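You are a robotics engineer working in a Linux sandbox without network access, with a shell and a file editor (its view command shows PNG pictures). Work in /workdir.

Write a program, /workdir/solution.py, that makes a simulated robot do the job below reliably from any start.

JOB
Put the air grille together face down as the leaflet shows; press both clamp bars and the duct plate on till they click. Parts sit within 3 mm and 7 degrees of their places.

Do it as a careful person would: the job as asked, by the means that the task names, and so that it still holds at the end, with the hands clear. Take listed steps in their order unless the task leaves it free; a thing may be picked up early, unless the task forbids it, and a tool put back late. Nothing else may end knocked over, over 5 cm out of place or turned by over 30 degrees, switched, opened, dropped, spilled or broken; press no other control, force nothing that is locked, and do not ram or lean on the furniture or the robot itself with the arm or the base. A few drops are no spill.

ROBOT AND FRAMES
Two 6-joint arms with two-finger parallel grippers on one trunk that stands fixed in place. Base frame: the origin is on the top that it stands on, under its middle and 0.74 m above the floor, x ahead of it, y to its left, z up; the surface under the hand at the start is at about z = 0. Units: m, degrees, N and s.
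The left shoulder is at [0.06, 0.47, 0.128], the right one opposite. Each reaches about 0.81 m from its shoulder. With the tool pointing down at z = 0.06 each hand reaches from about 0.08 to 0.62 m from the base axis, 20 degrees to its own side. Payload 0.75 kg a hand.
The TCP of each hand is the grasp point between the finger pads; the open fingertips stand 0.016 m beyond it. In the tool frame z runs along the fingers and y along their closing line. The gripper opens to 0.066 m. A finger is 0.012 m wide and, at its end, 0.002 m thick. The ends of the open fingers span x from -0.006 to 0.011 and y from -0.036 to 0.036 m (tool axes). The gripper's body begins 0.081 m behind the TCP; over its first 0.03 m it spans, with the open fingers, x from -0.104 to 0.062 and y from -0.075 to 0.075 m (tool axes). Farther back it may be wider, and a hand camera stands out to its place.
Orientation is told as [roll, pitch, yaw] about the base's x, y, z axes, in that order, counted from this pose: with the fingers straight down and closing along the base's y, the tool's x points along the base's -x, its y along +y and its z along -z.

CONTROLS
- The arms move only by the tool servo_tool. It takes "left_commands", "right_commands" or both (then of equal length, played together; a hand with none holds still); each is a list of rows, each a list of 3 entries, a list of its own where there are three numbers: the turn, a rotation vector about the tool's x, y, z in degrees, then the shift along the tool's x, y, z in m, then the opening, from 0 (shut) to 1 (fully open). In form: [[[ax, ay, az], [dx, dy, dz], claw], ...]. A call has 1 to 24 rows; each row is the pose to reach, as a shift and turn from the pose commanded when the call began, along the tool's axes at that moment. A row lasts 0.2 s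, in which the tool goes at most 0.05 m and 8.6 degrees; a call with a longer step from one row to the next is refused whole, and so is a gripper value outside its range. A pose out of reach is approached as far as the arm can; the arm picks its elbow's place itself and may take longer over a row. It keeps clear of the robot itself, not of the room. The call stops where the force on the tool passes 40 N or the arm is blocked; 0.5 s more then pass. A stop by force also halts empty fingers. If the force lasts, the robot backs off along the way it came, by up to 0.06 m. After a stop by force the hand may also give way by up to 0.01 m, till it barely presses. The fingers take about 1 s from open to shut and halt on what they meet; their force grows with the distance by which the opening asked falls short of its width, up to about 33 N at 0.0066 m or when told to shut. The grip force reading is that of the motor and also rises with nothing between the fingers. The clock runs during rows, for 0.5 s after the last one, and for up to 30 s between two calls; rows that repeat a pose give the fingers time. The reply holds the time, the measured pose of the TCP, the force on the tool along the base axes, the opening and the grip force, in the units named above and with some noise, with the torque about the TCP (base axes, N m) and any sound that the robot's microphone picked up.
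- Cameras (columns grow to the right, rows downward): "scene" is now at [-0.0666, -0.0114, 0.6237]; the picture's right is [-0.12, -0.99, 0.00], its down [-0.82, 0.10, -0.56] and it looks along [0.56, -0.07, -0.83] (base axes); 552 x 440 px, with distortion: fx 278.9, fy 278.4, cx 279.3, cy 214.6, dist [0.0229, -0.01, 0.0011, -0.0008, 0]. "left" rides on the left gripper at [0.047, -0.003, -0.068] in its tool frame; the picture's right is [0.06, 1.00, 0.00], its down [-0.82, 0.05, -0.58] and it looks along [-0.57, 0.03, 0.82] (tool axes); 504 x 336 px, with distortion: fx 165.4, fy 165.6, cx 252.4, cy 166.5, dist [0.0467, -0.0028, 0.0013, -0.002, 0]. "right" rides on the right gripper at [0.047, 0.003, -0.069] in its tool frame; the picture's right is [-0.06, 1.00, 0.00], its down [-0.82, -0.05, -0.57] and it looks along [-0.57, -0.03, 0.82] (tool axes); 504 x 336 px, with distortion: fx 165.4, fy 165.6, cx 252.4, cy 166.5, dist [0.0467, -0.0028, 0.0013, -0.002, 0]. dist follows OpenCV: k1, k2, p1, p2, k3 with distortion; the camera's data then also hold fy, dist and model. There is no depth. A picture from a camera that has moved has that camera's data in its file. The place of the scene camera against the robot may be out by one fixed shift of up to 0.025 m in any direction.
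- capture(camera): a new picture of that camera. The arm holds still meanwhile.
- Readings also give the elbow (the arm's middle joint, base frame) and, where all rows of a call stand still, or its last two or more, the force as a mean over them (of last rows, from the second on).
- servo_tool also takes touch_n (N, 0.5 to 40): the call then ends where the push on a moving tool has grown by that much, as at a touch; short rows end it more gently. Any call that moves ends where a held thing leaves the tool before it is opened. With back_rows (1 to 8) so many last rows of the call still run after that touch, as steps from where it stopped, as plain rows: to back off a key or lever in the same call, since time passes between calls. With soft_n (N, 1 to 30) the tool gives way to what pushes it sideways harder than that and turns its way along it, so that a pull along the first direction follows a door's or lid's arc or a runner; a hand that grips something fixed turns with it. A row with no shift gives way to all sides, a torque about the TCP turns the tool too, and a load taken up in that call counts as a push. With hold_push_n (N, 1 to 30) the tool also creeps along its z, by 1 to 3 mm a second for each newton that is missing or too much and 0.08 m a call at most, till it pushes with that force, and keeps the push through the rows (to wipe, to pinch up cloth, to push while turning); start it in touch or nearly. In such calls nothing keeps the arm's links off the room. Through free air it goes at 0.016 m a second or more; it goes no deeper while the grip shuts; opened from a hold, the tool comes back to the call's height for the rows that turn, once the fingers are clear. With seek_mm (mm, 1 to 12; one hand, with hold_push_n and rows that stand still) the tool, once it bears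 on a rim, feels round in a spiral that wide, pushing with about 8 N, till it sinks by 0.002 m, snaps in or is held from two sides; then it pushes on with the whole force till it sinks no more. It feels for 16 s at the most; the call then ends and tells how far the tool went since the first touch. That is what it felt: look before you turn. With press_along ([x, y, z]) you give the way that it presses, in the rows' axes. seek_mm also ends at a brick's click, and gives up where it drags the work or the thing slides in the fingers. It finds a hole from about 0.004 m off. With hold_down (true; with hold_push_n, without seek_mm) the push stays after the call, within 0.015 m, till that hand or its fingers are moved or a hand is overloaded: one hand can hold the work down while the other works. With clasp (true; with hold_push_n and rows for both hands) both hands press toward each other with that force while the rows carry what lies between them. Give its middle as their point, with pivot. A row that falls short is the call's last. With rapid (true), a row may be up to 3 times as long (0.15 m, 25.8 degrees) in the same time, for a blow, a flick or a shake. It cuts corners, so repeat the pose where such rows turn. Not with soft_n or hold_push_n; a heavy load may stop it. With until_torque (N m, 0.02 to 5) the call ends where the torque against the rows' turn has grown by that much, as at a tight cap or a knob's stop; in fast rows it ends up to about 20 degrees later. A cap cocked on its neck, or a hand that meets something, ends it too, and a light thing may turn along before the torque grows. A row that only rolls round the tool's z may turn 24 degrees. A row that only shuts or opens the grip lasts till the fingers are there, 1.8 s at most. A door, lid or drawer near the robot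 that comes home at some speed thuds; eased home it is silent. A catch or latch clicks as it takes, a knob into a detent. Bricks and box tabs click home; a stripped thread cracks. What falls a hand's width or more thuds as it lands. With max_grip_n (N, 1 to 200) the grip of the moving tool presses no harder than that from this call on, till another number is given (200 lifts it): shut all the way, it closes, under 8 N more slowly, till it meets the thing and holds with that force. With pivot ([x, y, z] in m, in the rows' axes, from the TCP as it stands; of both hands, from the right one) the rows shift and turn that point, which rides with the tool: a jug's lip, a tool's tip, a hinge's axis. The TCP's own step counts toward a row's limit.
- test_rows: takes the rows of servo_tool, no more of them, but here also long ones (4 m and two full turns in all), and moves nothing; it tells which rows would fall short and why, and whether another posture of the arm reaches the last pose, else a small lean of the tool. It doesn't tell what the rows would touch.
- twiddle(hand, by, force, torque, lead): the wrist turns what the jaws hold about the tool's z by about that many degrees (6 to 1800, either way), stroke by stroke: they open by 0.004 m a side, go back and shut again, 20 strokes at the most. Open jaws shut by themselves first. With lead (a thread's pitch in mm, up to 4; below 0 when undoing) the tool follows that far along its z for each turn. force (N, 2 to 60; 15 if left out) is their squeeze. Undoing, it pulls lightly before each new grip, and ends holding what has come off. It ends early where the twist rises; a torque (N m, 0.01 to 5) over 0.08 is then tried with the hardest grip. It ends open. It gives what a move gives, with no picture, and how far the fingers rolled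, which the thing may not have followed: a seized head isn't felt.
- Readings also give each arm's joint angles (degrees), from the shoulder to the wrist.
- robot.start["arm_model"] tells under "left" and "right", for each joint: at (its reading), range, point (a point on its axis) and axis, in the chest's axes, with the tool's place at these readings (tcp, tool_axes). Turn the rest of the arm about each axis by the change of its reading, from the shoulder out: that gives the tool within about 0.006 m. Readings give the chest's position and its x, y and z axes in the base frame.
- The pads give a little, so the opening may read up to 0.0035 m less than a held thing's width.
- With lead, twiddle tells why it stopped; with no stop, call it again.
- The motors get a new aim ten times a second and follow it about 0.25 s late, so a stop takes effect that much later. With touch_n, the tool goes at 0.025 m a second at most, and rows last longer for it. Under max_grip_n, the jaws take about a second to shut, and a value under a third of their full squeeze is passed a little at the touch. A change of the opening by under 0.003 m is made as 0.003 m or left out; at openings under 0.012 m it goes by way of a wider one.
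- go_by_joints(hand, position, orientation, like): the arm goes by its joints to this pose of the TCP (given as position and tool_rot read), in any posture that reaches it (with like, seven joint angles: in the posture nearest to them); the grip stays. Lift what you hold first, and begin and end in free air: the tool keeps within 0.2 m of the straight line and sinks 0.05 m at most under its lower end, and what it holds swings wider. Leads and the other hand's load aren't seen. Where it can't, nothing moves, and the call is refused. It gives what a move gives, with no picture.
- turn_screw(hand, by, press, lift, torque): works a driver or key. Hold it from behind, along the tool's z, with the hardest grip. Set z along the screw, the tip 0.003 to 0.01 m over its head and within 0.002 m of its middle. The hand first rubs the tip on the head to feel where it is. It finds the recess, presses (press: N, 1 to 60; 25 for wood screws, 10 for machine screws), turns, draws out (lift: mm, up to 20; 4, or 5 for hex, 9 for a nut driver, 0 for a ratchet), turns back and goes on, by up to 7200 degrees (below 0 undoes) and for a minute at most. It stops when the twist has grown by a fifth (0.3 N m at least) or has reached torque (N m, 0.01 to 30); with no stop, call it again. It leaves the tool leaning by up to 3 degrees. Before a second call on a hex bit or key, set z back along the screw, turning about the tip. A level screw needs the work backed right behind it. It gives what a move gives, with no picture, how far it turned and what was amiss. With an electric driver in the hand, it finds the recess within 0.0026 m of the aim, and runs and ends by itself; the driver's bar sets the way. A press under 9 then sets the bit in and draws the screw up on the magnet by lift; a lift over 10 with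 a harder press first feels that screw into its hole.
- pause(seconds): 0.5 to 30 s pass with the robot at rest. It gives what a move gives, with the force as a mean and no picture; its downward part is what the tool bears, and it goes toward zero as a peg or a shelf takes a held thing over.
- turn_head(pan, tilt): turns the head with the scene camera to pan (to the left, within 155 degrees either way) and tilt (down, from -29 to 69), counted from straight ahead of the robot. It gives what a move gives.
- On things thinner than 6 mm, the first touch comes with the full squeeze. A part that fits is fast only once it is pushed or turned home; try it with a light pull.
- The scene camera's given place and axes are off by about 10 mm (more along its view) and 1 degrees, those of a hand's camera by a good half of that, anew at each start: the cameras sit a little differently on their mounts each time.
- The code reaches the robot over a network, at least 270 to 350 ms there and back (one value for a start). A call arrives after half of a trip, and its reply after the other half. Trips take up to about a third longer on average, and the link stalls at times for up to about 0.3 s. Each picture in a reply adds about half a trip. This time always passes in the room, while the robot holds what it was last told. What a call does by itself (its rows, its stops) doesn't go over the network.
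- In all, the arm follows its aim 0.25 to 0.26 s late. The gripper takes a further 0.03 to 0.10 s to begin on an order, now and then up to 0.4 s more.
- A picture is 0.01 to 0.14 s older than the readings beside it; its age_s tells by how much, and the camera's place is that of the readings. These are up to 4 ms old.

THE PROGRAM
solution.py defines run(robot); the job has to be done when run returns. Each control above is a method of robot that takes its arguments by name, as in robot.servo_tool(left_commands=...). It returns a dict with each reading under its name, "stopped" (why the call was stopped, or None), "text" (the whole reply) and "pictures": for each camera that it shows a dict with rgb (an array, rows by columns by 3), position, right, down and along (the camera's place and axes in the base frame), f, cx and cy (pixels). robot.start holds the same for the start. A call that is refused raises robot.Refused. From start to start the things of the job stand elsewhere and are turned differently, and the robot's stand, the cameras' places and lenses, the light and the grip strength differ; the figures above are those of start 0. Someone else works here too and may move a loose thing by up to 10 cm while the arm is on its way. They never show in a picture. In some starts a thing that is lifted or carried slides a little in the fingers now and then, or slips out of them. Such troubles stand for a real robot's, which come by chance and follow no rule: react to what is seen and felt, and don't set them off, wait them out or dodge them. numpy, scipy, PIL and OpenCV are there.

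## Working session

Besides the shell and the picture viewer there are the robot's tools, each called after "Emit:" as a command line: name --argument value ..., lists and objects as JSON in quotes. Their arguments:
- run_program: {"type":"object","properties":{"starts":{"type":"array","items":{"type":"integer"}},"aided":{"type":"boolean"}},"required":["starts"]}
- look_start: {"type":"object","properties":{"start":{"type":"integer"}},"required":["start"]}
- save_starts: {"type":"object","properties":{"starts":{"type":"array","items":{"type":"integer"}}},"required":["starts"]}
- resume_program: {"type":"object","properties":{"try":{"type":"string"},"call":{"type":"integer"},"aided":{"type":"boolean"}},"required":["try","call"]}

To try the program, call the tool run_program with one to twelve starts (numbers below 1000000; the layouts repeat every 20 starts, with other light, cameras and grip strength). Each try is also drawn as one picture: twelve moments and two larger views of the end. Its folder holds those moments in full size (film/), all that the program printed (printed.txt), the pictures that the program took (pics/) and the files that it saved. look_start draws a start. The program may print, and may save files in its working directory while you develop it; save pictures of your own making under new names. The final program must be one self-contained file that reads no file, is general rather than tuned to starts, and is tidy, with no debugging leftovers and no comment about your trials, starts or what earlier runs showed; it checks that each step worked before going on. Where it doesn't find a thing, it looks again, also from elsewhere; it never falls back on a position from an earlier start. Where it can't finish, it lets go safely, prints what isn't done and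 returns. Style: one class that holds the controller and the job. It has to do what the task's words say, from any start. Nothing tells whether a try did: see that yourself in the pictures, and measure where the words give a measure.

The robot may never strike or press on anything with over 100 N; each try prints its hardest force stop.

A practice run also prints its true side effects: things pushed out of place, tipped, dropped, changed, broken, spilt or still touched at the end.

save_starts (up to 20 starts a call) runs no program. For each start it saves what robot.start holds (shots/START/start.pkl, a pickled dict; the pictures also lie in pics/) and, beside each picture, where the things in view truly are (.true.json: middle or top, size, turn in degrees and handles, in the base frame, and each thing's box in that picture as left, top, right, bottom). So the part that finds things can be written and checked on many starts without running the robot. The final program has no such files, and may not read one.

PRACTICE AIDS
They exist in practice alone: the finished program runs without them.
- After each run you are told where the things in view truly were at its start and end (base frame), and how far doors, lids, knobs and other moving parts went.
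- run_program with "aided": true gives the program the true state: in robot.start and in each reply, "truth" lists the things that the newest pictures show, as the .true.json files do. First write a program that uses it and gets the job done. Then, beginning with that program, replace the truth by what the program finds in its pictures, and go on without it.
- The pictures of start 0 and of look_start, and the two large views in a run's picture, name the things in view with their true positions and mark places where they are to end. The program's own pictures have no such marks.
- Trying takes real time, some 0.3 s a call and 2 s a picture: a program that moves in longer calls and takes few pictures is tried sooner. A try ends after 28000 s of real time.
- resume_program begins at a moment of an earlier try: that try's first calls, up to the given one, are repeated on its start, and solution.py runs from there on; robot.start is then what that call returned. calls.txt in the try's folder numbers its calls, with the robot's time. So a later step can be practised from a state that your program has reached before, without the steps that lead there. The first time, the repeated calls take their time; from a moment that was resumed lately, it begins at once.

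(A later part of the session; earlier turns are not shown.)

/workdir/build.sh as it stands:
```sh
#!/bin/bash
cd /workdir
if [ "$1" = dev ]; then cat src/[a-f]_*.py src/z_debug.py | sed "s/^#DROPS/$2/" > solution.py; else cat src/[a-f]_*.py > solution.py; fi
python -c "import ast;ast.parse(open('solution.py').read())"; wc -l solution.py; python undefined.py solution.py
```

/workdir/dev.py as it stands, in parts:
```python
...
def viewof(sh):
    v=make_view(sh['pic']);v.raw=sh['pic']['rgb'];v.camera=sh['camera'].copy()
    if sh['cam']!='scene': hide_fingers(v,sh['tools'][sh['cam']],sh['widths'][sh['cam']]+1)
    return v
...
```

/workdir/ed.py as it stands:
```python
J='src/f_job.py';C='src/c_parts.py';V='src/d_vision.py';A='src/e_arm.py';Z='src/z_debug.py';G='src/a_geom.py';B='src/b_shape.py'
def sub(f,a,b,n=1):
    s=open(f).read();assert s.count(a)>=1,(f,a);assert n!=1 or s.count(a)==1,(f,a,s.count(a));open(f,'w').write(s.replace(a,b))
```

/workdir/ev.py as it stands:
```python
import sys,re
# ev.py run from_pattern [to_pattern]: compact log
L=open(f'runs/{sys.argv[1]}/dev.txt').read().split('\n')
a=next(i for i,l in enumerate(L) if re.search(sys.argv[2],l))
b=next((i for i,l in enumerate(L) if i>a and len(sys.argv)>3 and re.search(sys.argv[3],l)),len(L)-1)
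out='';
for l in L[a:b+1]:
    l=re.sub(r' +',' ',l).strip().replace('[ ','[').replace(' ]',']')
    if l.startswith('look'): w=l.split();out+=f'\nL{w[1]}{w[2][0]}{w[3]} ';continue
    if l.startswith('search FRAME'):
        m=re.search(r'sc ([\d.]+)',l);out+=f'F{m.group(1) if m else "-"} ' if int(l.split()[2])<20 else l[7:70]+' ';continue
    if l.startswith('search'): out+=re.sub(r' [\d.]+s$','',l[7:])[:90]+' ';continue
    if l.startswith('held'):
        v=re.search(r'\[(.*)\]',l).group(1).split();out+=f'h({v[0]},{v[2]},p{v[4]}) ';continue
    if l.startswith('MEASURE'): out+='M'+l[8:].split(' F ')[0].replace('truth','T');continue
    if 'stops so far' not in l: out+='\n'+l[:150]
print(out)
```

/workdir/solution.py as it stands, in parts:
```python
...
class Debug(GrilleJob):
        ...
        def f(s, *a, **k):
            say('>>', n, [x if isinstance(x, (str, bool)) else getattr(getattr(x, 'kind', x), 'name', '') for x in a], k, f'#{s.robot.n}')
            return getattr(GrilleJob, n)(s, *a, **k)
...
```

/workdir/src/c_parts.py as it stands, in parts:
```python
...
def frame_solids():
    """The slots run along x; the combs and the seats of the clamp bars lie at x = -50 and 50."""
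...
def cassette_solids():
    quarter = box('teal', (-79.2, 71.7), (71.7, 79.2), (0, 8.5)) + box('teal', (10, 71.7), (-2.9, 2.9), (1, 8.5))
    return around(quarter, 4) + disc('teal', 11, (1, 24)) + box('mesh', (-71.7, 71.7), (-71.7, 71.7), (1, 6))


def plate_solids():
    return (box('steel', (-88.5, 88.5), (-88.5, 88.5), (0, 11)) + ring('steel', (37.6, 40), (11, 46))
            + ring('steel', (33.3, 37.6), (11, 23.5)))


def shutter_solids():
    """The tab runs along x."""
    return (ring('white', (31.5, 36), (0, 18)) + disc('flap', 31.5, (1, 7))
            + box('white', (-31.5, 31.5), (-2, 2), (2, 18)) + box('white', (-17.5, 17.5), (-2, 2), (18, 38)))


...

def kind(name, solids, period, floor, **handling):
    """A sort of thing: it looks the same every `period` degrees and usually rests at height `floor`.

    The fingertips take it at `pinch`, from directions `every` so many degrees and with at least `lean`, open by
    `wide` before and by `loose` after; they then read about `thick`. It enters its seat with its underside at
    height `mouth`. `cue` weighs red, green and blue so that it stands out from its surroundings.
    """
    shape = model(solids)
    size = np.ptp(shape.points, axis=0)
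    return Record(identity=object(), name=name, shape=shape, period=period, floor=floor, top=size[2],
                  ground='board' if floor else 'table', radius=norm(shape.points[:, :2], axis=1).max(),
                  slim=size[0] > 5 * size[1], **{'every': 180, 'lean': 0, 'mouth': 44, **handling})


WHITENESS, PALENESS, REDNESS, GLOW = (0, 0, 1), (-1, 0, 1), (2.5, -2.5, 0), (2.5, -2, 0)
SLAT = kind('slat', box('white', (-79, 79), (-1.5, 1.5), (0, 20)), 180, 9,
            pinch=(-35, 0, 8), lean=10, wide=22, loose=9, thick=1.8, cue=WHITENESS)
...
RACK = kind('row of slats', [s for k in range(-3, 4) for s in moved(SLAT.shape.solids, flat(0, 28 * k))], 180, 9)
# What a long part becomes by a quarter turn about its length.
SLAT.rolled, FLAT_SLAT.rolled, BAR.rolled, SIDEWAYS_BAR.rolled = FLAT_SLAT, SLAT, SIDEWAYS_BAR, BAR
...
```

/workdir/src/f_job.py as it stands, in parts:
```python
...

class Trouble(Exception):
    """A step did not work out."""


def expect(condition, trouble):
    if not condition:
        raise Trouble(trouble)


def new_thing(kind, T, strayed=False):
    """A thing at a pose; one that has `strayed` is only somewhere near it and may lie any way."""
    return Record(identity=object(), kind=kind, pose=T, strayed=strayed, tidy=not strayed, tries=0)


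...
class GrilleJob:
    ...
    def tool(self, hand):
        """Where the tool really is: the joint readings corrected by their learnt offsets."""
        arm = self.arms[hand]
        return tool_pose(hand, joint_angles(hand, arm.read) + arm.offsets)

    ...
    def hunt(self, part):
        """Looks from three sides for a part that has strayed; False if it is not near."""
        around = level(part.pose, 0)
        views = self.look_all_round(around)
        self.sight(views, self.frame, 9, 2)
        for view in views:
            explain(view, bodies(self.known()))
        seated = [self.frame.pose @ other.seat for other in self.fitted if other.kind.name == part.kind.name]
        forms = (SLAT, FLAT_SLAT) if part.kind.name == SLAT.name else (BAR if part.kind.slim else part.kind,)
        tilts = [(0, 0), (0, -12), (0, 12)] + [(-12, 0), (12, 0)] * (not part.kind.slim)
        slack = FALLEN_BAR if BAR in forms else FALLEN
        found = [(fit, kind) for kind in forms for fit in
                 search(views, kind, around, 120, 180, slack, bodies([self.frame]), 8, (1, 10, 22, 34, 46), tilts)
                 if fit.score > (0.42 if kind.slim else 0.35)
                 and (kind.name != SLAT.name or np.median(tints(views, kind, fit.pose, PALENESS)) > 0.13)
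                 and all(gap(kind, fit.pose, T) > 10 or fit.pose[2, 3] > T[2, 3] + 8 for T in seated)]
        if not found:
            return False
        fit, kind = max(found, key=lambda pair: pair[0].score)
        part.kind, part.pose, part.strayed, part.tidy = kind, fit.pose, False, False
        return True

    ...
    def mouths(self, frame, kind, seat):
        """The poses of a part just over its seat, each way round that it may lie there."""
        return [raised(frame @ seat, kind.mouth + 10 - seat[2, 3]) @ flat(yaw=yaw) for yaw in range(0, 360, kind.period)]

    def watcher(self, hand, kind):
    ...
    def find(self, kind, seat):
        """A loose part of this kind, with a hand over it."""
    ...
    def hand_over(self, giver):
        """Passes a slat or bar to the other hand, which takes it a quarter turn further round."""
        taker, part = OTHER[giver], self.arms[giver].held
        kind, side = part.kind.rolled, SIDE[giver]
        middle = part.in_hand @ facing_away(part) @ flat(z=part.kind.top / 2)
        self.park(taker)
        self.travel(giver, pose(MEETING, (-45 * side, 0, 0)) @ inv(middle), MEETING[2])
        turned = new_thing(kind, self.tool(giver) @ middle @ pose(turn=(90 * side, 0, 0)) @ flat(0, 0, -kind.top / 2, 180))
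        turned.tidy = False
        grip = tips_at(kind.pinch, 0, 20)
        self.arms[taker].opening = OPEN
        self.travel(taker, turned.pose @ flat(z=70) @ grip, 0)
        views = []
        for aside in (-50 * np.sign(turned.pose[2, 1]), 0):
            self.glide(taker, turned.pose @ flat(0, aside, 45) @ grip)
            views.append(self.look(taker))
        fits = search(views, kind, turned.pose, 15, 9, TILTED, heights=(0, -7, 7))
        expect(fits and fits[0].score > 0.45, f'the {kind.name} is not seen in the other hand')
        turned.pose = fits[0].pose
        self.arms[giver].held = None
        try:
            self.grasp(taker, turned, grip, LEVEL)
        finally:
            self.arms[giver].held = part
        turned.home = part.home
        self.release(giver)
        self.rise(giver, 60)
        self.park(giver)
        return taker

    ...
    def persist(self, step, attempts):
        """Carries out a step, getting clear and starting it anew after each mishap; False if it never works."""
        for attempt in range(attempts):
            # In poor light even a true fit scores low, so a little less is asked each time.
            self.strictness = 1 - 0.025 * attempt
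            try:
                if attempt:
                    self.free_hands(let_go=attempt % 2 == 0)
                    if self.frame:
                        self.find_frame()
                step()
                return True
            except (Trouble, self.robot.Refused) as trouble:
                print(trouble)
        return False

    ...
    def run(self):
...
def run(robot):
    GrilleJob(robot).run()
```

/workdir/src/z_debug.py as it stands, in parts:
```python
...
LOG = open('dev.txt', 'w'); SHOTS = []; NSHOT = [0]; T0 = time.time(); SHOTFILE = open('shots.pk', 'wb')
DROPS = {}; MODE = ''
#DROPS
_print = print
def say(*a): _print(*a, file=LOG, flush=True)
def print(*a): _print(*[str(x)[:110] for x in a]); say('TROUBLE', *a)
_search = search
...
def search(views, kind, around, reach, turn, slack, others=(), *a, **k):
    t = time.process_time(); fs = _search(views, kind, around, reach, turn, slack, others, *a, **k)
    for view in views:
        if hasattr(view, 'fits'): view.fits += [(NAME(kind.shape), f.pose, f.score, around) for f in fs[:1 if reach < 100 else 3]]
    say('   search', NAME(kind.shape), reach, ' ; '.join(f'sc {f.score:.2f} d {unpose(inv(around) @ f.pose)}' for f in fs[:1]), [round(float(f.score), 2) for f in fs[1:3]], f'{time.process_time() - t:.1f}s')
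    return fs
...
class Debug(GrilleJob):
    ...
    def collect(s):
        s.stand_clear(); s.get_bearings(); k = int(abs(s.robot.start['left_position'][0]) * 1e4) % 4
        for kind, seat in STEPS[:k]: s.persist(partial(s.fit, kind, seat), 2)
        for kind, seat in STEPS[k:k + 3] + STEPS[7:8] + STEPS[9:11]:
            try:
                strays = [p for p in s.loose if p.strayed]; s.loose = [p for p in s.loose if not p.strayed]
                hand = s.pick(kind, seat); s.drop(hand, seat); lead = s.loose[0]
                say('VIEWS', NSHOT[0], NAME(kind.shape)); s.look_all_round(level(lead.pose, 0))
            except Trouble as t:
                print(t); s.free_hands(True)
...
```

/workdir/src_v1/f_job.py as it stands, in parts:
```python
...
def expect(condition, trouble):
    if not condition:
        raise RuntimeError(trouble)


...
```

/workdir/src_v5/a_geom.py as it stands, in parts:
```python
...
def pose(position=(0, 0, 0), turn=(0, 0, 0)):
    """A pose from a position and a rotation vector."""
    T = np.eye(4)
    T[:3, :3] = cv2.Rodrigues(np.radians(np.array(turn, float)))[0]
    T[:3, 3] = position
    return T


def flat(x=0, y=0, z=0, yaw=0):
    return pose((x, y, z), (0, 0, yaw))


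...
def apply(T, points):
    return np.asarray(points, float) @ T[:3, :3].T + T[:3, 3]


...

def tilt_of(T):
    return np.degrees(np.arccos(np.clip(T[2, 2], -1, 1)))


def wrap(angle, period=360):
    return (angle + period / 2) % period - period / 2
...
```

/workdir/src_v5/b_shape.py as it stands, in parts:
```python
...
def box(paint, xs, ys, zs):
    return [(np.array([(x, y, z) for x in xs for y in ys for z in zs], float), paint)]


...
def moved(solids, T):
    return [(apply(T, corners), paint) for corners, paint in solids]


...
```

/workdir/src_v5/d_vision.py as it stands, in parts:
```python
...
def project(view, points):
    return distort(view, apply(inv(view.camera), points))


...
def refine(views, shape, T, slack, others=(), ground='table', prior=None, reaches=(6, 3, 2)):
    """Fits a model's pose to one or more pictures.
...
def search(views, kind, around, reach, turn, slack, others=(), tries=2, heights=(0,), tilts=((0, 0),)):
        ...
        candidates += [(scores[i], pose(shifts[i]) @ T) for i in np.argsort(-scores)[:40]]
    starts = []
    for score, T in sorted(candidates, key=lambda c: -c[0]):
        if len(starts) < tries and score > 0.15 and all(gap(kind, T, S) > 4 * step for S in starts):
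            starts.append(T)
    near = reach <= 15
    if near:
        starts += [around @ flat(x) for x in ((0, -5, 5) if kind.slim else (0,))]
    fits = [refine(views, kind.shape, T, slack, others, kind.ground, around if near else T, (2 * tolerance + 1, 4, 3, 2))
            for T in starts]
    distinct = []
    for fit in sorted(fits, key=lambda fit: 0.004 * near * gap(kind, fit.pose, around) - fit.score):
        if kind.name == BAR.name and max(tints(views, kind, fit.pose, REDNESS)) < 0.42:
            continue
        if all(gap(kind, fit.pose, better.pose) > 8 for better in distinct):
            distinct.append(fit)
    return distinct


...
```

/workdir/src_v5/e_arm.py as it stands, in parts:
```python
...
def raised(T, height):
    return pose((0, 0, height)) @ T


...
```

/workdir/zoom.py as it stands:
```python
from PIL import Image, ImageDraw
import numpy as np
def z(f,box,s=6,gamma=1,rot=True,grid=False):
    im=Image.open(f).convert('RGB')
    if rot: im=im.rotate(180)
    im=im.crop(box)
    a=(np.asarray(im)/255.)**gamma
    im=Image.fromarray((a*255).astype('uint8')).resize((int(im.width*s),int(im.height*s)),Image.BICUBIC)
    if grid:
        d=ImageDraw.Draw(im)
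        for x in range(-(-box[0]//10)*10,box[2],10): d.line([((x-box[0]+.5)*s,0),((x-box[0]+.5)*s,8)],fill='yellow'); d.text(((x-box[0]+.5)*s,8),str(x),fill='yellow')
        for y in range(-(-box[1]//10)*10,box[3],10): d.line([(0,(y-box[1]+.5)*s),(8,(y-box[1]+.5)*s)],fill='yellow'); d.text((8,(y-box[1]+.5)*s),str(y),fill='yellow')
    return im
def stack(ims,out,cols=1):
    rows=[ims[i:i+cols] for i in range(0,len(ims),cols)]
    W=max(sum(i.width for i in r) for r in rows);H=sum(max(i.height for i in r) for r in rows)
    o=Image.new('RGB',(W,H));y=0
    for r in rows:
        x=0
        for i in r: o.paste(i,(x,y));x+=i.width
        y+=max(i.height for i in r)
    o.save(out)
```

Emit:
run_program --starts '[126,120,133,137,146,141,144,159]' --aided true

```text
start 126: the program ran to its end; ended at 1250 s after 510 calls; force stops 0; side effects: none; picture: runs/028_start126/film.png
truly, at the start (base frame, m): grille frame middle [0.38, -0.033, 0.022], turned -170.0 degrees; grille slat middle [0.22, 0.218, 0.019], turned -88.0 degrees; grille slat middle [0.248, 0.219, 0.019], turned -88.0 degrees; grille slat middle [0.276, 0.22, 0.019], turned -88.0 degrees; grille slat middle [0.304, 0.221, 0.019], turned -88.0 degrees; grille slat middle [0.332, 0.221, 0.019], turned -88.0 degrees; grille slat middle [0.36, 0.222, 0.019], turned -88.0 degrees; grille slat middle [0.388, 0.223, 0.019], turned -88.0 degrees; filter cassette middle [0.227, -0.291, 0.021], turned 175.0 degrees; draught shutter middle [0.56, 0.296, 0.027], turned 132.0 degrees; clamp bar middle [0.422, 0.224, 0.014], turned 2.0 degrees; clamp bar middle [0.454, 0.225, 0.014], turned 2.0 degrees; duct plate middle [0.485, -0.275, 0.032], turned -90.0 degrees; grille slat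 board middle [0.375, 0.223, 0.009], turned -88.0 degrees; grille filter board middle [0.39, -0.275, 0.005], turned -90.0 degrees; air grille leaflet middle [0.676, -0.03, 0.133], turned -90.0 degrees
truly, at the end (base frame, m): grille frame middle [0.376, -0.035, 0.022], turned 167.0 degrees; draught shutter middle [0.377, -0.036, 0.079], turned 165.0 degrees; duct plate middle [0.376, -0.035, 0.059], turned -103.0 degrees; grille filter board middle [0.39, -0.275, 0.005], turned -90.0 degrees; grille slat board middle [0.376, 0.223, 0.009], turned -88.0 degrees
the clamp bar did not go in
dropped on purpose
dropped on purpose
The grille is assembled.

start 120: the program ran to its end; ended at 1085 s after 424 calls; force stops 0; side effects: none; picture: runs/028_start120/film.png
truly, at the start (base frame, m): grille frame middle [0.335, 0.02, 0.022], turned -84.0 degrees; grille slat middle [0.225, 0.27, 0.019], turned -90.0 degrees; grille slat middle [0.253, 0.27, 0.019], turned -90.0 degrees; grille slat middle [0.281, 0.27, 0.019], turned -90.0 degrees; grille slat middle [0.309, 0.27, 0.019], turned -90.0 degrees; grille slat middle [0.337, 0.27, 0.019], turned -90.0 degrees; grille slat middle [0.365, 0.27, 0.019], turned -90.0 degrees; grille slat middle [0.393, 0.27, 0.019], turned -90.0 degrees; filter cassette middle [0.237, -0.291, 0.021], turned 123.0 degrees; draught shutter middle [0.537, 0.302, 0.028], turned -70.0 degrees; clamp bar middle [0.427, 0.27, 0.014], turned 0.0 degrees; clamp bar middle [0.459, 0.27, 0.014], turned 0.0 degrees; duct plate middle [0.485, -0.225, 0.032], turned -90.0 degrees; grille slat board middle [0.38, 0.27, 0.009], turned -90.0 degrees; grille filter board middle [0.39, -0.225, 0.005], turned -90.0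 degrees; air grille leaflet middle [0.676, 0.02, 0.133], turned -90.0 degrees
truly, at the end (base frame, m): grille frame middle [0.34, 0.013, 0.022], turned -83.0 degrees; draught shutter middle [0.339, 0.014, 0.079], turned -83.0 degrees; duct plate middle [0.34, 0.013, 0.059], turned -173.0 degrees; grille slat board middle [0.38, 0.27, 0.009], turned -90.0 degrees; grille filter board middle [0.39, -0.225, 0.005], turned -90.0 degrees
dropped on purpose
stopped in row 6 (right hand): the held thing left the tool; the commanded pose is now the measured one
The grille is assembled.

start 133: the program ran to its end; ended at 1088 s after 459 calls; force stops 0; side effects: none; picture: runs/028_start133/film.png
truly, at the start (base frame, m): grille frame middle [0.305, 0.013, 0.022], turned 84.0 degrees; grille slat middle [0.225, 0.27, 0.019], turned -90.0 degrees; grille slat middle [0.253, 0.27, 0.019], turned -90.0 degrees; grille slat middle [0.281, 0.27, 0.019], turned -90.0 degrees; grille slat middle [0.309, 0.27, 0.019], turned -90.0 degrees; grille slat middle [0.337, 0.27, 0.019], turned -90.0 degrees; grille slat middle [0.365, 0.27, 0.019], turned -90.0 degrees; grille slat middle [0.393, 0.27, 0.019], turned -90.0 degrees; filter cassette middle [0.23, -0.31, 0.021], turned -150.0 degrees; draught shutter middle [0.541, 0.338, 0.028], turned -169.0 degrees; clamp bar middle [0.427, 0.27, 0.014], turned 0.0 degrees; clamp bar middle [0.459, 0.27, 0.014], turned 0.0 degrees; duct plate middle [0.48, -0.336, 0.032], turned 172.0 degrees; grille slat board middle [0.38, 0.27, 0.009], turned -90.0 degrees; grille filter board middle [0.386, -0.237, 0.005], turned -91.0 degrees; air grille leaflet middle [0.675, 0.004, 0.133], turned -91.0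 degrees
truly, at the end (base frame, m): grille frame middle [0.31, 0.006, 0.022], turned 84.0 degrees; draught shutter middle [0.311, 0.006, 0.079], turned 84.0 degrees; duct plate middle [0.31, 0.006, 0.059], turned 174.0 degrees; grille slat board middle [0.381, 0.27, 0.009], turned -90.0 degrees; grille filter board middle [0.386, -0.237, 0.005], turned -91.0 degrees
dropped on purpose
dropped on purpose
The grille is assembled.

start 137: the program ran to its end; ended at 950 s after 408 calls; force stops 0; side effects: none; picture: runs/028_start137/film.png
truly, at the start (base frame, m): grille frame middle [0.336, 0.116, 0.022], turned -82.0 degrees; grille slat middle [0.218, 0.37, 0.019], turned -88.0 degrees; grille slat middle [0.246, 0.371, 0.019], turned -88.0 degrees; grille slat middle [0.274, 0.372, 0.019], turned -88.0 degrees; grille slat middle [0.302, 0.373, 0.019], turned -88.0 degrees; grille slat middle [0.33, 0.374, 0.019], turned -88.0 degrees; grille slat middle [0.358, 0.375, 0.019], turned -88.0 degrees; grille slat middle [0.386, 0.376, 0.019], turned -88.0 degrees; filter cassette middle [0.221, -0.214, 0.021], turned 90.0 degrees; draught shutter middle [0.51, 0.38, 0.028], turned -88.0 degrees; clamp bar middle [0.42, 0.377, 0.014], turned 2.0 degrees; clamp bar middle [0.452, 0.378, 0.014], turned 2.0 degrees; duct plate middle [0.485, -0.147, 0.032], turned -90.0 degrees; grille slat board middle [0.373, 0.375, 0.009], turned -88.0 degrees; grille filter board middle [0.39, -0.147, 0.005], turned -90.0 degrees
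truly, at the end (base frame, m): grille frame middle [0.338, 0.115, 0.022], turned -82.0 degrees; draught shutter middle [0.338, 0.115, 0.079], turned -81.0 degrees; duct plate middle [0.338, 0.115, 0.059], turned -81.0 degrees; grille slat board middle [0.373, 0.375, 0.009], turned -88.0 degrees; grille filter board middle [0.39, -0.147, 0.005], turned -90.0 degrees
dropped on purpose
dropped on purpose
The grille is assembled.

start 146: the program ran to its end; ended at 1194 s after 529 calls; force stops 0; side effects: none; picture: runs/028_start146/film.png
truly, at the start (base frame, m): grille frame middle [0.38, -0.033, 0.022], turned -170.0 degrees; grille slat middle [0.22, 0.218, 0.019], turned -88.0 degrees; grille slat middle [0.248, 0.219, 0.019], turned -88.0 degrees; grille slat middle [0.276, 0.22, 0.019], turned -88.0 degrees; grille slat middle [0.304, 0.221, 0.019], turned -88.0 degrees; grille slat middle [0.332, 0.221, 0.019], turned -88.0 degrees; grille slat middle [0.36, 0.222, 0.019], turned -88.0 degrees; grille slat middle [0.388, 0.223, 0.019], turned -88.0 degrees; filter cassette middle [0.227, -0.291, 0.021], turned 175.0 degrees; draught shutter middle [0.56, 0.296, 0.027], turned 132.0 degrees; clamp bar middle [0.422, 0.224, 0.014], turned 2.0 degrees; clamp bar middle [0.454, 0.225, 0.014], turned 2.0 degrees; duct plate middle [0.485, -0.275, 0.032], turned -90.0 degrees; grille slat board middle [0.375, 0.223, 0.009], turned -88.0 degrees; grille filter board middle [0.39, -0.275, 0.005], turned -90.0 degrees; air grille leaflet middle [0.676, -0.03, 0.133], turned -90.0 degrees
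truly, at the end (base frame, m): grille frame middle [0.391, -0.038, 0.022], turned 171.0 degrees; draught shutter middle [0.39, -0.037, 0.079], turned 170.0 degrees; duct plate middle [0.391, -0.038, 0.059], turned -99.0 degrees; grille filter board middle [0.39, -0.275, 0.005], turned -90.0 degrees; grille slat board middle [0.375, 0.223, 0.009], turned -88.0 degrees
the frame is not where it was
dropped on purpose
dropped on purpose
The grille is assembled.

start 141: the program ran to its end; ended at 1328 s after 565 calls; force stops 0; side effects: none; picture: runs/028_start141/film.png
truly, at the start (base frame, m): grille frame middle [0.37, 0.02, 0.022], turned 2.0 degrees; grille slat middle [0.219, 0.288, 0.019], turned -95.0 degrees; grille slat middle [0.247, 0.285, 0.019], turned -95.0 degrees; grille slat middle [0.275, 0.283, 0.019], turned -95.0 degrees; grille slat middle [0.303, 0.28, 0.019], turned -95.0 degrees; grille slat middle [0.331, 0.278, 0.019], turned -95.0 degrees; grille slat middle [0.359, 0.276, 0.019], turned -95.0 degrees; grille slat middle [0.387, 0.273, 0.019], turned -95.0 degrees; filter cassette middle [0.25, -0.293, 0.021], turned -179.0 degrees; draught shutter middle [0.523, 0.301, 0.028], turned 2.0 degrees; clamp bar middle [0.42, 0.27, 0.014], turned -5.0 degrees; clamp bar middle [0.468, 0.136, 0.005], turned -95.0 degrees; duct plate middle [0.485, -0.225, 0.032], turned -90.0 degrees; grille slat board middle [0.374, 0.274, 0.009], turned -95.0 degrees; grille filter board middle [0.39, -0.225, 0.005], turned -90.0 degrees; air grille leaflet middle [0.676, 0.02, 0.133], turned -90.0 degrees
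truly, at the end (base frame, m): grille frame middle [0.38, 0.007, 0.022], turned 3.0 degrees; draught shutter middle [0.378, 0.007, 0.079], turned 1.0 degrees; duct plate middle [0.38, 0.007, 0.059], turned -87.0 degrees; grille slat board middle [0.373, 0.274, 0.009], turned -95.0 degrees; grille filter board middle [0.39, -0.225, 0.005], turned -90.0 degrees
dropped on purpose
dropped on purpose
The grille is assembled.

start 144: the program ran to its end; ended at 1050 s after 458 calls; force stops 0; side effects: none; picture: runs/028_start144/film.png
truly, at the start (base frame, m): grille frame middle [0.292, -0.018, 0.022], turned -83.0 degrees; grille slat middle [0.166, 0.238, 0.019], turned -89.0 degrees; grille slat middle [0.194, 0.239, 0.019], turned -89.0 degrees; grille slat middle [0.222, 0.239, 0.019], turned -89.0 degrees; grille slat middle [0.25, 0.239, 0.019], turned -89.0 degrees; grille slat middle [0.278, 0.24, 0.019], turned -89.0 degrees; grille slat middle [0.306, 0.24, 0.019], turned -89.0 degrees; grille slat middle [0.334, 0.24, 0.019], turned -89.0 degrees; filter cassette middle [0.198, -0.26, 0.021], turned -23.0 degrees; draught shutter middle [0.481, 0.264, 0.028], turned -170.0 degrees; clamp bar middle [0.368, 0.241, 0.014], turned 1.0 degrees; clamp bar middle [0.4, 0.241, 0.014], turned 1.0 degrees; duct plate middle [0.435, -0.275, 0.032], turned -90.0 degrees; grille filter board middle [0.34, -0.275, 0.005], turned -90.0 degrees; grille slat board middle [0.321, 0.24, 0.009], turned -89.0 degrees; air grille leaflet middle [0.626, -0.03, 0.133], turned -90.0 degrees
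truly, at the end (base frame, m): grille frame middle [0.296, -0.023, 0.022], turned -83.0 degrees; draught shutter middle [0.296, -0.022, 0.079], turned 97.0 degrees; duct plate middle [0.296, -0.023, 0.059], turned -83.0 degrees; grille filter board middle [0.34, -0.275, 0.005], turned -90.0 degrees; grille slat board middle [0.321, 0.24, 0.009], turned -89.0 degrees
dropped on purpose
dropped on purpose
The grille is assembled.

start 159: the program ran to its end; ended at 1060 s after 443 calls; force stops 0; side effects: none; picture: runs/028_start159/film.png
truly, at the start (base frame, m): grille frame middle [0.376, 0.025, 0.022], turned 174.0 degrees; grille slat middle [0.223, 0.3, 0.019], turned -89.0 degrees; grille slat middle [0.251, 0.301, 0.019], turned -89.0 degrees; grille slat middle [0.279, 0.301, 0.019], turned -89.0 degrees; grille slat middle [0.307, 0.301, 0.019], turned -89.0 degrees; grille slat middle [0.335, 0.302, 0.019], turned -89.0 degrees; grille slat middle [0.363, 0.302, 0.019], turned -89.0 degrees; grille slat middle [0.391, 0.303, 0.019], turned -89.0 degrees; filter cassette middle [0.233, -0.239, 0.021], turned 114.0 degrees; draught shutter middle [0.515, 0.305, 0.028], turned -89.0 degrees; clamp bar middle [0.425, 0.303, 0.014], turned 1.0 degrees; clamp bar middle [0.457, 0.304, 0.014], turned 1.0 degrees; duct plate middle [0.49, -0.316, 0.032], turned -110.0 degrees; grille slat board middle [0.378, 0.303, 0.009], turned -89.0 degrees; grille filter board middle [0.39, -0.225, 0.005], turned -90.0 degrees; air grille leaflet middle [0.676, 0.02, 0.133], turned -90.0 degrees
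truly, at the end (base frame, m): grille frame middle [0.383, 0.019, 0.022], turned 175.0 degrees; draught shutter middle [0.382, 0.019, 0.079], turned -5.0 degrees; duct plate middle [0.383, 0.019, 0.059], turned -5.0 degrees; grille slat board middle [0.378, 0.303, 0.009], turned -89.0 degrees; grille filter board middle [0.39, -0.225, 0.005], turned -90.0 degrees
dropped on purpose
dropped on purpose
The grille is assembled.
```

```bash
cd /workdir; python chk.py 028; cat > ctx.py <<'E'
import sys,re,subprocess
# ctx.py RUN pattern before after : compact log round the first trouble matching pattern
L=open(f'runs/{sys.argv[1]}/dev.txt').read().split('\n');look=0
for l in L:
    if l.startswith('  look'): look=int(l.split()[1])
    if re.search(sys.argv[2],l): break
b,a=int(sys.argv[3]),int(sys.argv[4])
print(subprocess.run(['python','ev.py',sys.argv[1],f'look {max(look-b,0)} ',f'look {look+a+1} '],capture_output=True,text=True).stdout)
E
python ctx.py 028_start126 "did not go" 5 7 | cut -c1-170; python ctx.py 028_start146 "not where" 4 3 | cut -c1-170
```

```text
028_start120 slat7 1.6/0/0 bar2 0.4/0/0 cas1 1.4/0/0 pl1 0.0/0/0 sh1 1.5/0/0 snaps 3 pops 0 thud 0 hunts 4 troubles 2 ['END 12 calls 424 time 1085.1 rss 467']
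028_start126 slat7 1.0/0/0 bar2 0.8/0/0 cas1 1.4/0/0 pl1 0.0/0/0 sh1 1.5/2/0 snaps 3 pops 0 thud 0 hunts 2 troubles 3 ['END 12 calls 510 time 1249.7 rss 481']
028_start133 slat7 1.1/0/0 bar2 1.1/0/0 cas1 1.4/0/0 pl1 0.0/0/0 sh1 1.1/0/0 snaps 3 pops 0 thud 0 hunts 2 troubles 2 ['END 12 calls 459 time 1088.0 rss 480']
028_start137 slat7 0.9/0/0 bar2 0.5/0/0 cas1 0.0/0/0 pl1 0.0/1/0 sh1 0.5/1/0 snaps 3 pops 0 thud 0 hunts 2 troubles 2 ['END 12 calls 408 time 949.4 rss 491']
028_start141 slat7 1.5/0/0 bar2 0.6/0/0 cas1 0.0/0/0 pl1 0.0/0/0 sh1 2.1/2/0 snaps 3 pops 0 thud 0 hunts 2 troubles 2 ['END 12 calls 565 time 1328.2 rss 458']
028_start144 slat7 1.8/0/0 bar2 0.6/0/0 cas1 1.4/0/0 pl1 0.0/0/0 sh1 1.1/0/0 snaps 3 pops 0 thud 0 hunts 3 troubles 2 ['END 12 calls 458 time 1049.8 rss 468']
028_start146 slat7 1.6/0/0 bar2 0.9/0/0 cas1 0.0/1/0 pl1 0.0/0/0 sh1 1.5/1/0 snaps 3 pops 0 thud 0 hunts 2 troubles 3 ['END 12 calls 529 time 1193.7 rss 482']
028_start159 slat7 1.3/0/0 bar2 0.7/0/0 cas1 0.0/0/0 pl1 0.0/0/0 sh1 1.1/0/0 snaps 3 pops 0 thud 0 hunts 2 troubles 2 ['END 12 calls 443 time 1059.8 rss 464']

L77l#314 F0.64 h(0.,0.,p0.) M[-1.7 -0.5 22.6 0.3 0.7 0.4] T [-2.3 -0.2 22.] yaw 0 tilt 1
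L78l#318 F0.63 h(-0.,0.,p-0.) M[-0.8 -1.2 23.6 -0.2 0.1 -0.2] T [-1.1 -1. 23.] yaw -1 tilt 1
L79l#320 F0.67 h(-0.,0.,p-0.) M[0.4 1.4 24.6 -0.3 0.4 -0.4] T [-0.5 1.2 24.] yaw -1 tilt 1
L80l#325 F0.64 h(-0.,-0.,p0.) M[-0.8 0.2 24.1 0.3 -0. 0.2] T [-1.5 1. 24.] yaw 0 tilt 0
L81l#327 F0.65 h(-0.,-0.,p-0.) M[0.2 0.5 10.3 -0.1 0.3 -0.] T [-0.3 0.2 10.] yaw 0 tilt 1
L82l#329 F0.63 h(0.,0.,p0.) M[0.9 0.8 4.9 0.2 -0.4 -0.1] T [0.4 1.4 4.] yaw 0 tilt 1
TROUBLE the clamp bar did not go in
>> free_hands [] {'let_go': False} #329
>> find_frame [] {} #332
L83r#335 FRAME 120 sc 0.80 d [0.7 0.1 0.9 0.4 0.4 -0.3] [0.65, 0.64] 5.9 
L84l#338 F0.73 h(-0.1,-0.5,p0.8) M[8.8 -2.7 39.3 -0.4 1.2 -0.6] T [8.4 -1.9 39.] yaw 0 tilt 2
L85l#341 F0.65 h(0.,0.,p-0.) M[-0.8 0.3 23.2 0.5 0.5 0.4] T [-1.5 1. 23.] yaw 0 tilt 0
L86l#343 F0.66 h(0.,0.,p0.) M[-0.3 -2.9 12.3 -0.1 0.4 -0.3] T [-0.6 -2.9 12.] yaw 0 tilt 1
L87l#345 F0.66 h(0.,0.,p0.) M[0.4 0.4 2.5 0. -0.5 -0.4] T [-0.3 0.2 2.] yaw 0 tilt 1
grip left 20 -> 19.7 #346 0.0
grip left 0 -> 10.7 #352 33.2
#355 servo_tool !! ['heard: snap'] {'hold_push_n': 18}
pressed [2.4 -4.7 -1.6] [0.0, 1.2, 5.3]
grip left 20 -> 19.5 #357 0.1
L88l#361 F0.53 BAR 1 sc 0.75 d [-0. -0. 0.1 0.2 0.1 0.5] [] 
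CHECK clamp bar [-0. -0. 0.1 0.2 0.1 0.5] truth [-0.3 0.2 0.] yaw 0 tilt 0 True
L89r#364 CASSETTE 20 sc 0.83 d [4.8 -3.2 0.1 -0.3 -0.2 -1.8] [] 
PLAN right CASSETTE 9 lean 0 at [220.4 -289.8 9.1 -0.3 -0.2 -6.8] tidy True
L90r#366 


L6l#18 FRAME 35 sc 0.66 d [0.9 1.4 -0.1 0. 0.8 0.2] [0.5, 0.49] 2.4s 
offsets left [0.5 0. -0.1 -0.1 -0.8 -5.9] TrueRACK 400 sc 0.80 d [-61.1 227.3 -9.8 -0.9 -2.2 92.6] [0.72, 0.7] 
L7l#20 RACK 55 sc 0.77 d [-9.9 -16.2 0.6 -0.2 -0.8 -1.6] [0.69, 0.67] 
L8l#22 RACK 35 sc 0.77 d [1. -0.8 -0.1 -0.1 -0.1 0.2] [0.73, 0.7] 
offsets left [0.3 0. -0.1 0.1 -0.9 -6.2] TrueBAR 400 sc 0.81 d [85.2 231. -1.3 -0.5 -0.3 91.9] [0.76, 0.55] PLATE 400 sc 0.70 d [125.4 -270.6 -12.2 1.5 -1.1 0.9] [] SHUTT
L9r#25 F0.66 
PLAN right FRAME 0 lean 0 at [378.5 -36.1 0.7 0. -0.2 8.7] tidy True
L10r#27 F0.07 
TROUBLE the frame is not where it was
>> free_hands [] {'let_go': False} #27
>> find_frame [] {} #30
L11r#32 FRAME 120 sc 0.78 d [68. 0.7 0.8 0.1 0. -0.3] [0.56, 0.51] 5.3s 
L12r#35 F0.72 
PLAN right FRAME 0 lean 0 at [445.3 -25. 0.7 0.1 -0.2 8.4] tidy True
L13r#37 F0.56 
grip right 0 -> 3.5 #41 30.5
grip right 20 -> 19.9 #43 0.1
L14r#46 
```

```bash
cd /workdir; cat > fl.py <<'E'
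from dev import *
import re,os
for d in sorted(glob.glob('runs/02[2-9]*')+glob.glob('runs/0[3-9]*')):
    if not os.path.exists(d+'/dev.txt'): continue
    L=open(d+'/dev.txt').read().split('\n');look=0;on=None
    for l in L:
        if l.startswith('  look'): look=int(l.split()[1])
        if l.startswith('PLAN') and 'FLAT_SLAT' in l: on=(look,l.split()[1])
        if on and 'CHECK slat' in l: print(d[5:],'flat at look',on,'check',look,l[l.find('truth'):]);on=None
E
python fl.py
```

```text
025_start60 flat at look (23, 'right') check 35 truth [ 0.8 -0.3  0. ] yaw 0 tilt 180 True
025_start60 flat at look (62, 'left') check 85 truth [1.  0.8 0. ] yaw 0 tilt 180 True
025_start63 flat at look (22, 'left') check 33 truth [-0.4 -0.   0. ] yaw 0 tilt 0 True
025_start63 flat at look (54, 'left') check 63 truth [-0.3  0.   0. ] yaw 0 tilt 180 True
025_start64 flat at look (22, 'right') check 32 truth [-0.8  0.8  0. ] yaw 0 tilt 0 True
025_start64 flat at look (53, 'left') check 63 truth [-1.   0.1  0. ] yaw 0 tilt 0 True
025_start64 flat at look (70, 'right') check 79 truth [-0.7 -0.8  0. ] yaw 0 tilt 0 True
025_start65 flat at look (80, 'right') check 89 truth [-1.  0.  0.] yaw 0 tilt 180 True
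027_start120 flat at look (29, 'right') check 38 truth [-0.2 -0.2  0. ] yaw 0 tilt 0 True
```

```bash
cd /workdir; cat > z1.py <<'E'
from dev import *
def crop(r,i,P,half=26,s=6,g=.8):
    sh=RUN(r)[i];v=viewof(sh);u=project(v,np.array([P(sh)]))[0];x,y=int(u[0]),int(u[1])
    raw=np.pad(v.raw,((half,half),(half,half),(0,0)))[y:y+2*half,x:x+2*half].astype('f4')
    lo,hi=np.percentile(raw,(1,99.5));raw=((raw-lo)/(hi-lo)).clip(0,1)**g*255
    im=Image.fromarray(cv2.resize(raw.astype('u1'),None,fx=s,fy=s,interpolation=cv2.INTER_CUBIC));ImageDraw.Draw(im).text((2,2),f'{r[4:]} {i}',fill=(255,255,0));return im
import functools
RUN=functools.lru_cache(None)(loadrun)
def near(sh):
    n,T,sc,a=[f for f in sh['fits'] if 'SLAT' in f[0]][-1]
    P=apply(T,[(-79,0,10*(n=='SLAT')),(79,0,10*(n=='SLAT'))]);return P[np.argmin(norm(P-sh['camera'][:3,3],axis=1))]
if __name__=='__main__':
    ims=[]
    for r,a,b in (('025_start60',23,35),('025_start63',54,63),('025_start65',80,89),('025_start63',22,33),('025_start64',22,32),('027_start120',29,38)):
        S=RUN(r);ids=[i for i in range(a,b) if any('SLAT' in f[0] for f in S[i]['fits'])]
        print(r,[(i,S[i]['cam'][0],[f[0] for f in S[i]['fits'] if 'SLAT' in f[0]][-1]) for i in ids])
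        ims+=[crop(r,i,near,24,5) for i in ids[:6]]
    stack(ims,'v/a.png',6)
E
python z1.py
```

```text
025_start60 [(23, 'r', 'FLAT_SLAT'), (24, 'r', 'FLAT_SLAT'), (25, 'l', 'SLAT'), (26, 'l', 'SLAT'), (27, 'l', 'SLAT'), (28, 'l', 'SLAT'), (29, 'l', 'SLAT'), (30, 'l', 'SLAT'), (31, 'l', 'SLAT'), (32, 'l', 'SLAT'), (33, 'l', 'SLAT'), (34, 'l', 'SLAT')]
025_start63 [(54, 'l', 'FLAT_SLAT'), (55, 'l', 'FLAT_SLAT'), (56, 'r', 'SLAT'), (57, 'r', 'SLAT'), (58, 'r', 'SLAT'), (59, 'r', 'SLAT'), (60, 'r', 'SLAT'), (61, 'r', 'SLAT'), (62, 'r', 'SLAT')]
025_start65 [(80, 'r', 'FLAT_SLAT'), (81, 'r', 'FLAT_SLAT'), (82, 'l', 'SLAT'), (83, 'l', 'SLAT'), (84, 'l', 'SLAT'), (85, 'l', 'SLAT'), (86, 'l', 'SLAT'), (87, 'l', 'SLAT'), (88, 'l', 'SLAT')]
025_start63 [(22, 'l', 'FLAT_SLAT'), (23, 'l', 'FLAT_SLAT'), (24, 'r', 'SLAT'), (25, 'r', 'SLAT'), (26, 'r', 'SLAT'), (27, 'r', 'SLAT'), (28, 'r', 'SLAT'), (29, 'r', 'SLAT'), (30, 'r', 'SLAT'), (31, 'r', 'SLAT'), (32, 'r', 'SLAT')]
025_start64 [(22, 'r', 'FLAT_SLAT'), (23, 'r', 'FLAT_SLAT'), (24, 'l', 'SLAT'), (25, 'l', 'SLAT'), (26, 'l', 'SLAT'), (27, 'l', 'SLAT'), (28, 'l', 'SLAT'), (29, 'l', 'SLAT'), (30, 'l', 'SLAT'), (31, 'l', 'SLAT')]
027_start120 [(29, 'r', 'FLAT_SLAT'), (30, 'r', 'FLAT_SLAT'), (31, 'l', 'SLAT'), (32, 'l', 'SLAT'), (33, 'l', 'SLAT'), (34, 'l', 'SLAT'), (35, 'l', 'SLAT'), (36, 'l', 'SLAT'), (37, 'l', 'SLAT')]
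```

View /workdir/v/a.png

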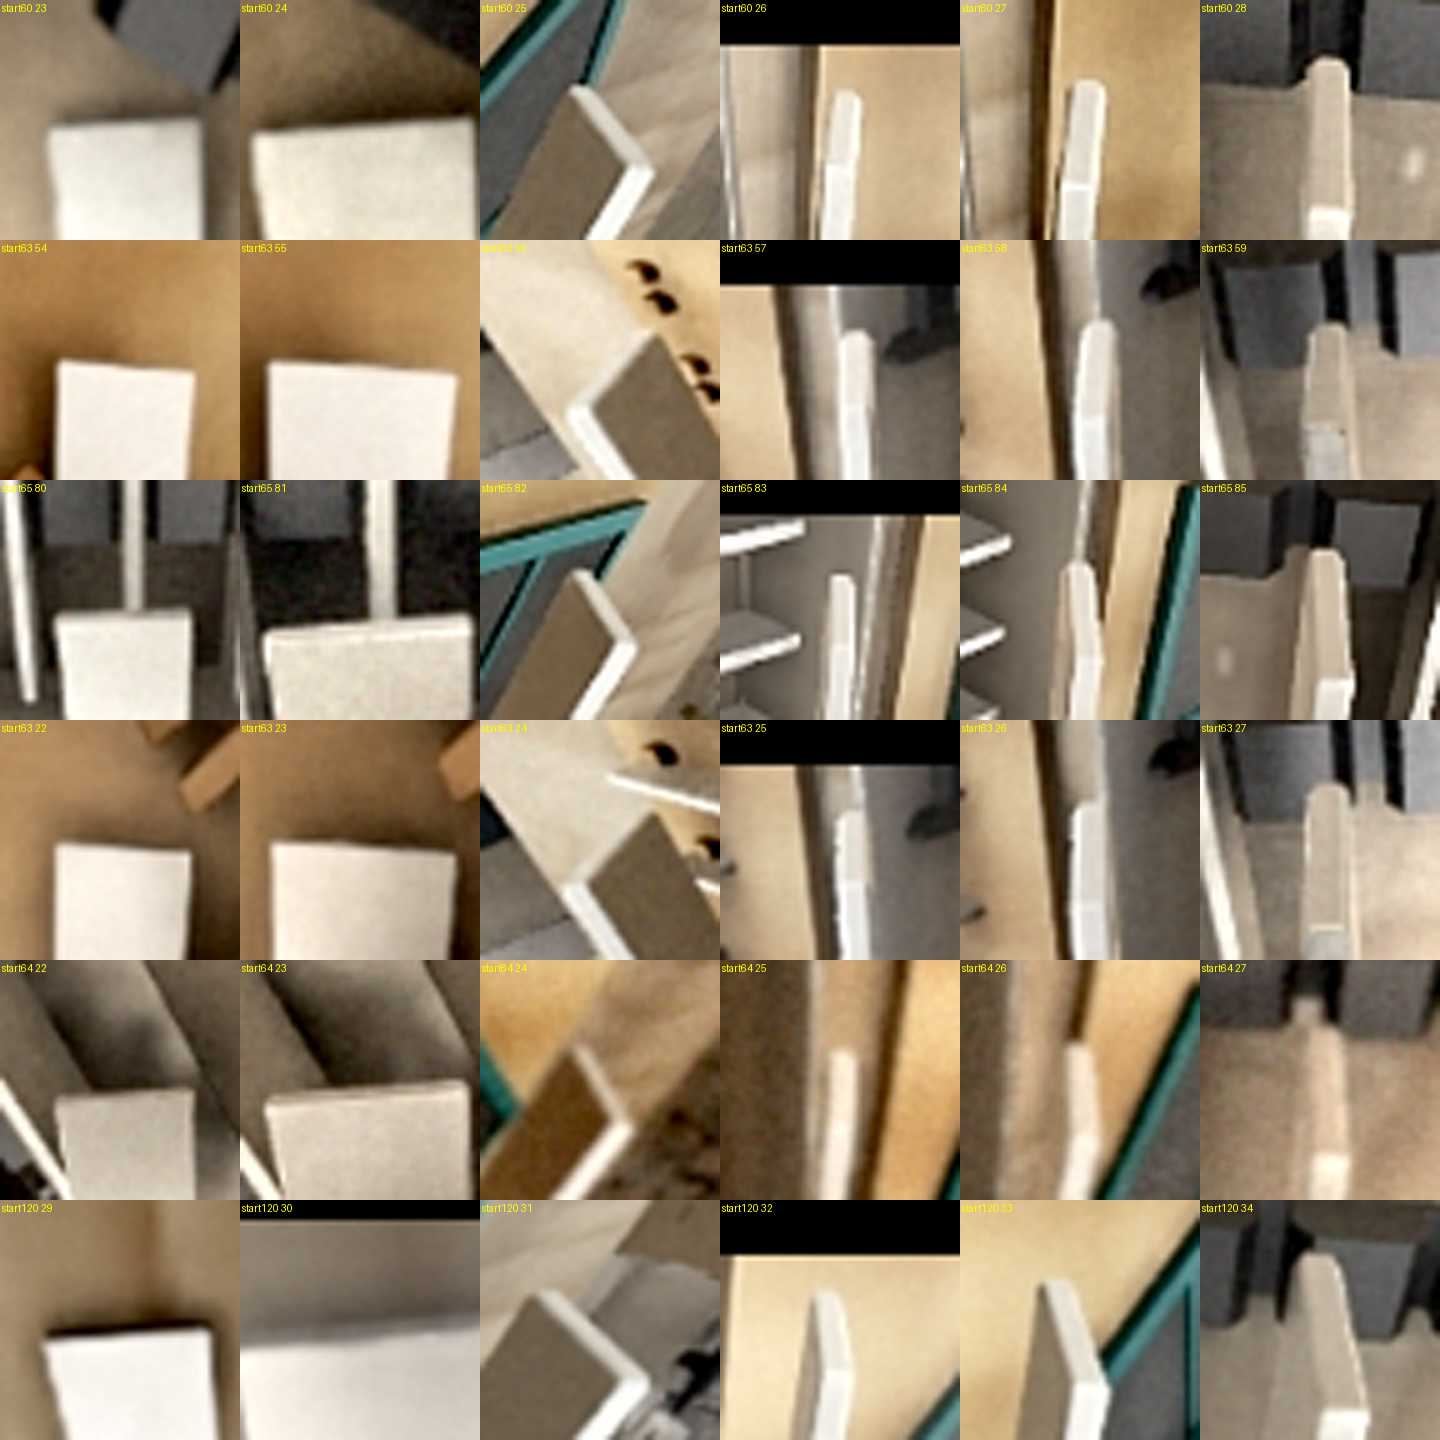

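```bash
cd /workdir; python - <<'E'
from ed import *
sub(V,"""    fits = [refine(views, kind.shape, T, slack, others, kind.ground, around if near else T, (2 * tolerance + 1, 4, 3, 2))
            for T in starts]
""","""    reaches = (2 * tolerance + 1, 4, 3, 2)
    fits = [refine(views, kind.shape, T, slack, others, kind.ground, around if near else T, reaches) for T in starts]
""")
sub(J,"""        return [raised(frame @ seat, kind.mouth + 10 - seat[2, 3]) @ flat(yaw=yaw) for yaw in range(0, 360, kind.period)]
""","""        over = raised(frame @ seat, kind.mouth + 10 - seat[2, 3])
        return [over @ flat(yaw=yaw) for yaw in range(0, 360, kind.period)]
""")
sub(J,"""        turned = new_thing(kind, self.tool(giver) @ middle @ pose(turn=(90 * side, 0, 0)) @ flat(0, 0, -kind.top / 2, 180))
""","""        quarter_turn = pose(turn=(90 * side, 0, 0)) @ flat(0, 0, -kind.top / 2, 180)
        turned = new_thing(kind, self.tool(giver) @ middle @ quarter_turn)
""")
sub(J,'''class Trouble(Exception):
    """A step did not work out."""


def expect(condition, trouble):
    if not condition:
        raise Trouble(trouble)
''','''def expect(condition, trouble):
    """Breaks off the step in hand unless the condition holds."""
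    if not condition:
        raise RuntimeError(trouble)
''')
sub(J,"raise Trouble(","raise RuntimeError(",n=0)
sub(J,"except (Trouble, self.robot.Refused) as trouble:","except (RuntimeError, ValueError, self.robot.Refused) as trouble:")
sub(Z,"raise Trouble(","raise RuntimeError(");sub(Z,"except Trouble","except RuntimeError")
sub(C,"def kind(name","def new_kind(name")
s=open(C).read()
a=s.index("SLAT = kind('slat', box('white', (-79, 79), (-1.5");b=s.index("# What a long part becomes")
s=s[:a]+'''SLAT = new_kind('slat', box('white', (-79, 79), (-1.5, 1.5), (0, 20)), 180, 9,
                pinch=(-35, 0, 8), lean=10, wide=22, loose=9, thick=1.8, cue=WHITENESS)
FLAT_SLAT = new_kind('slat', box('white', (-79, 79), (-10, 10), (0, 2.5)), 180, 0,
                     pinch=(-35, 0, -3), wide=32, loose=30, thick=18.7, cue=WHITENESS)
BAR = new_kind('clamp bar', box('orange', (-79.5, 79.5), (-6, 6), (0, 10)), 180, 9,
               pinch=(-36, 0, 2), lean=10, wide=26, loose=20, thick=10.7, cue=GLOW)
SIDEWAYS_BAR = new_kind('clamp bar', box('orange', (-79.5, 79.5), (-5, 5), (0, 12)), 180, 9,
                        pinch=(-36, 0, 2), lean=10, wide=26, loose=20, thick=8.7, cue=GLOW)
CASSETTE = new_kind('filter cassette', cassette_solids(), 90, 9,
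                    pinch=(0, 0, 11), every=15, wide=50, loose=36, thick=20.6)
PLATE = new_kind('duct plate', plate_solids(), 90, 9, pinch=(0, 38.8, 29), every=15, wide=26, loose=16, thick=2.2)
SHUTTER = new_kind('draught shutter', shutter_solids(), 180, 9, pinch=(0, 0, 23), wide=30, loose=16, thick=3.8, mouth=82)
FRAME = new_kind('frame', frame_solids(), 180, 0, pinch=(0, 82, 32), every=90, wide=24, loose=20, thick=3)
RACK = new_kind('row of slats', [s for k in range(-3, 4) for s in moved(SLAT.shape.solids, flat(0, 28 * k))], 180, 9)
'''+s[b:]
s=s.replace("""SHUTTER = new_kind('draught shutter', shutter_solids(), 180, 9, pinch=(0, 0, 23), wide=30, loose=16, thick=3.8, mouth=82)""","""SHUTTER = new_kind('draught shutter', shutter_solids(), 180, 9,
                   pinch=(0, 0, 23), wide=30, loose=16, thick=3.8, mouth=82)""")
open(C,'w').write(s)
sub(G,"def tilt_of(T):\n    return np.degrees(np.arccos(np.clip(T[2, 2], -1, 1)))\n\n\n","")
sub(Z,"DROPS = {}; MODE = ''","def tilt_of(T): return np.degrees(np.arccos(np.clip(T[2, 2], -1, 1)))\nDROPS = {}; MODE = ''")
sub(Z,"def print(*a): _print(*[str(x)[:110] for x in a]); say('TROUBLE', *a)","def print(*a): _print(*[str(x)[:70] for x in a]); say('TROUBLE', *a, *([traceback.format_exc()] if isinstance(a[0], ValueError) else []))")
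E
echo "def tilt_of(T): return np.degrees(np.arccos(np.clip(T[2, 2], -1, 1)))" >> dev.py
./build.sh; ./build.sh dev; cp -r src src_v6
```

```text
1448 solution.py
undefined []
no attr [] unused methods [] unused globals [] long []
1569 solution.py
undefined []
no attr [] unused methods [] unused globals [] long []
```

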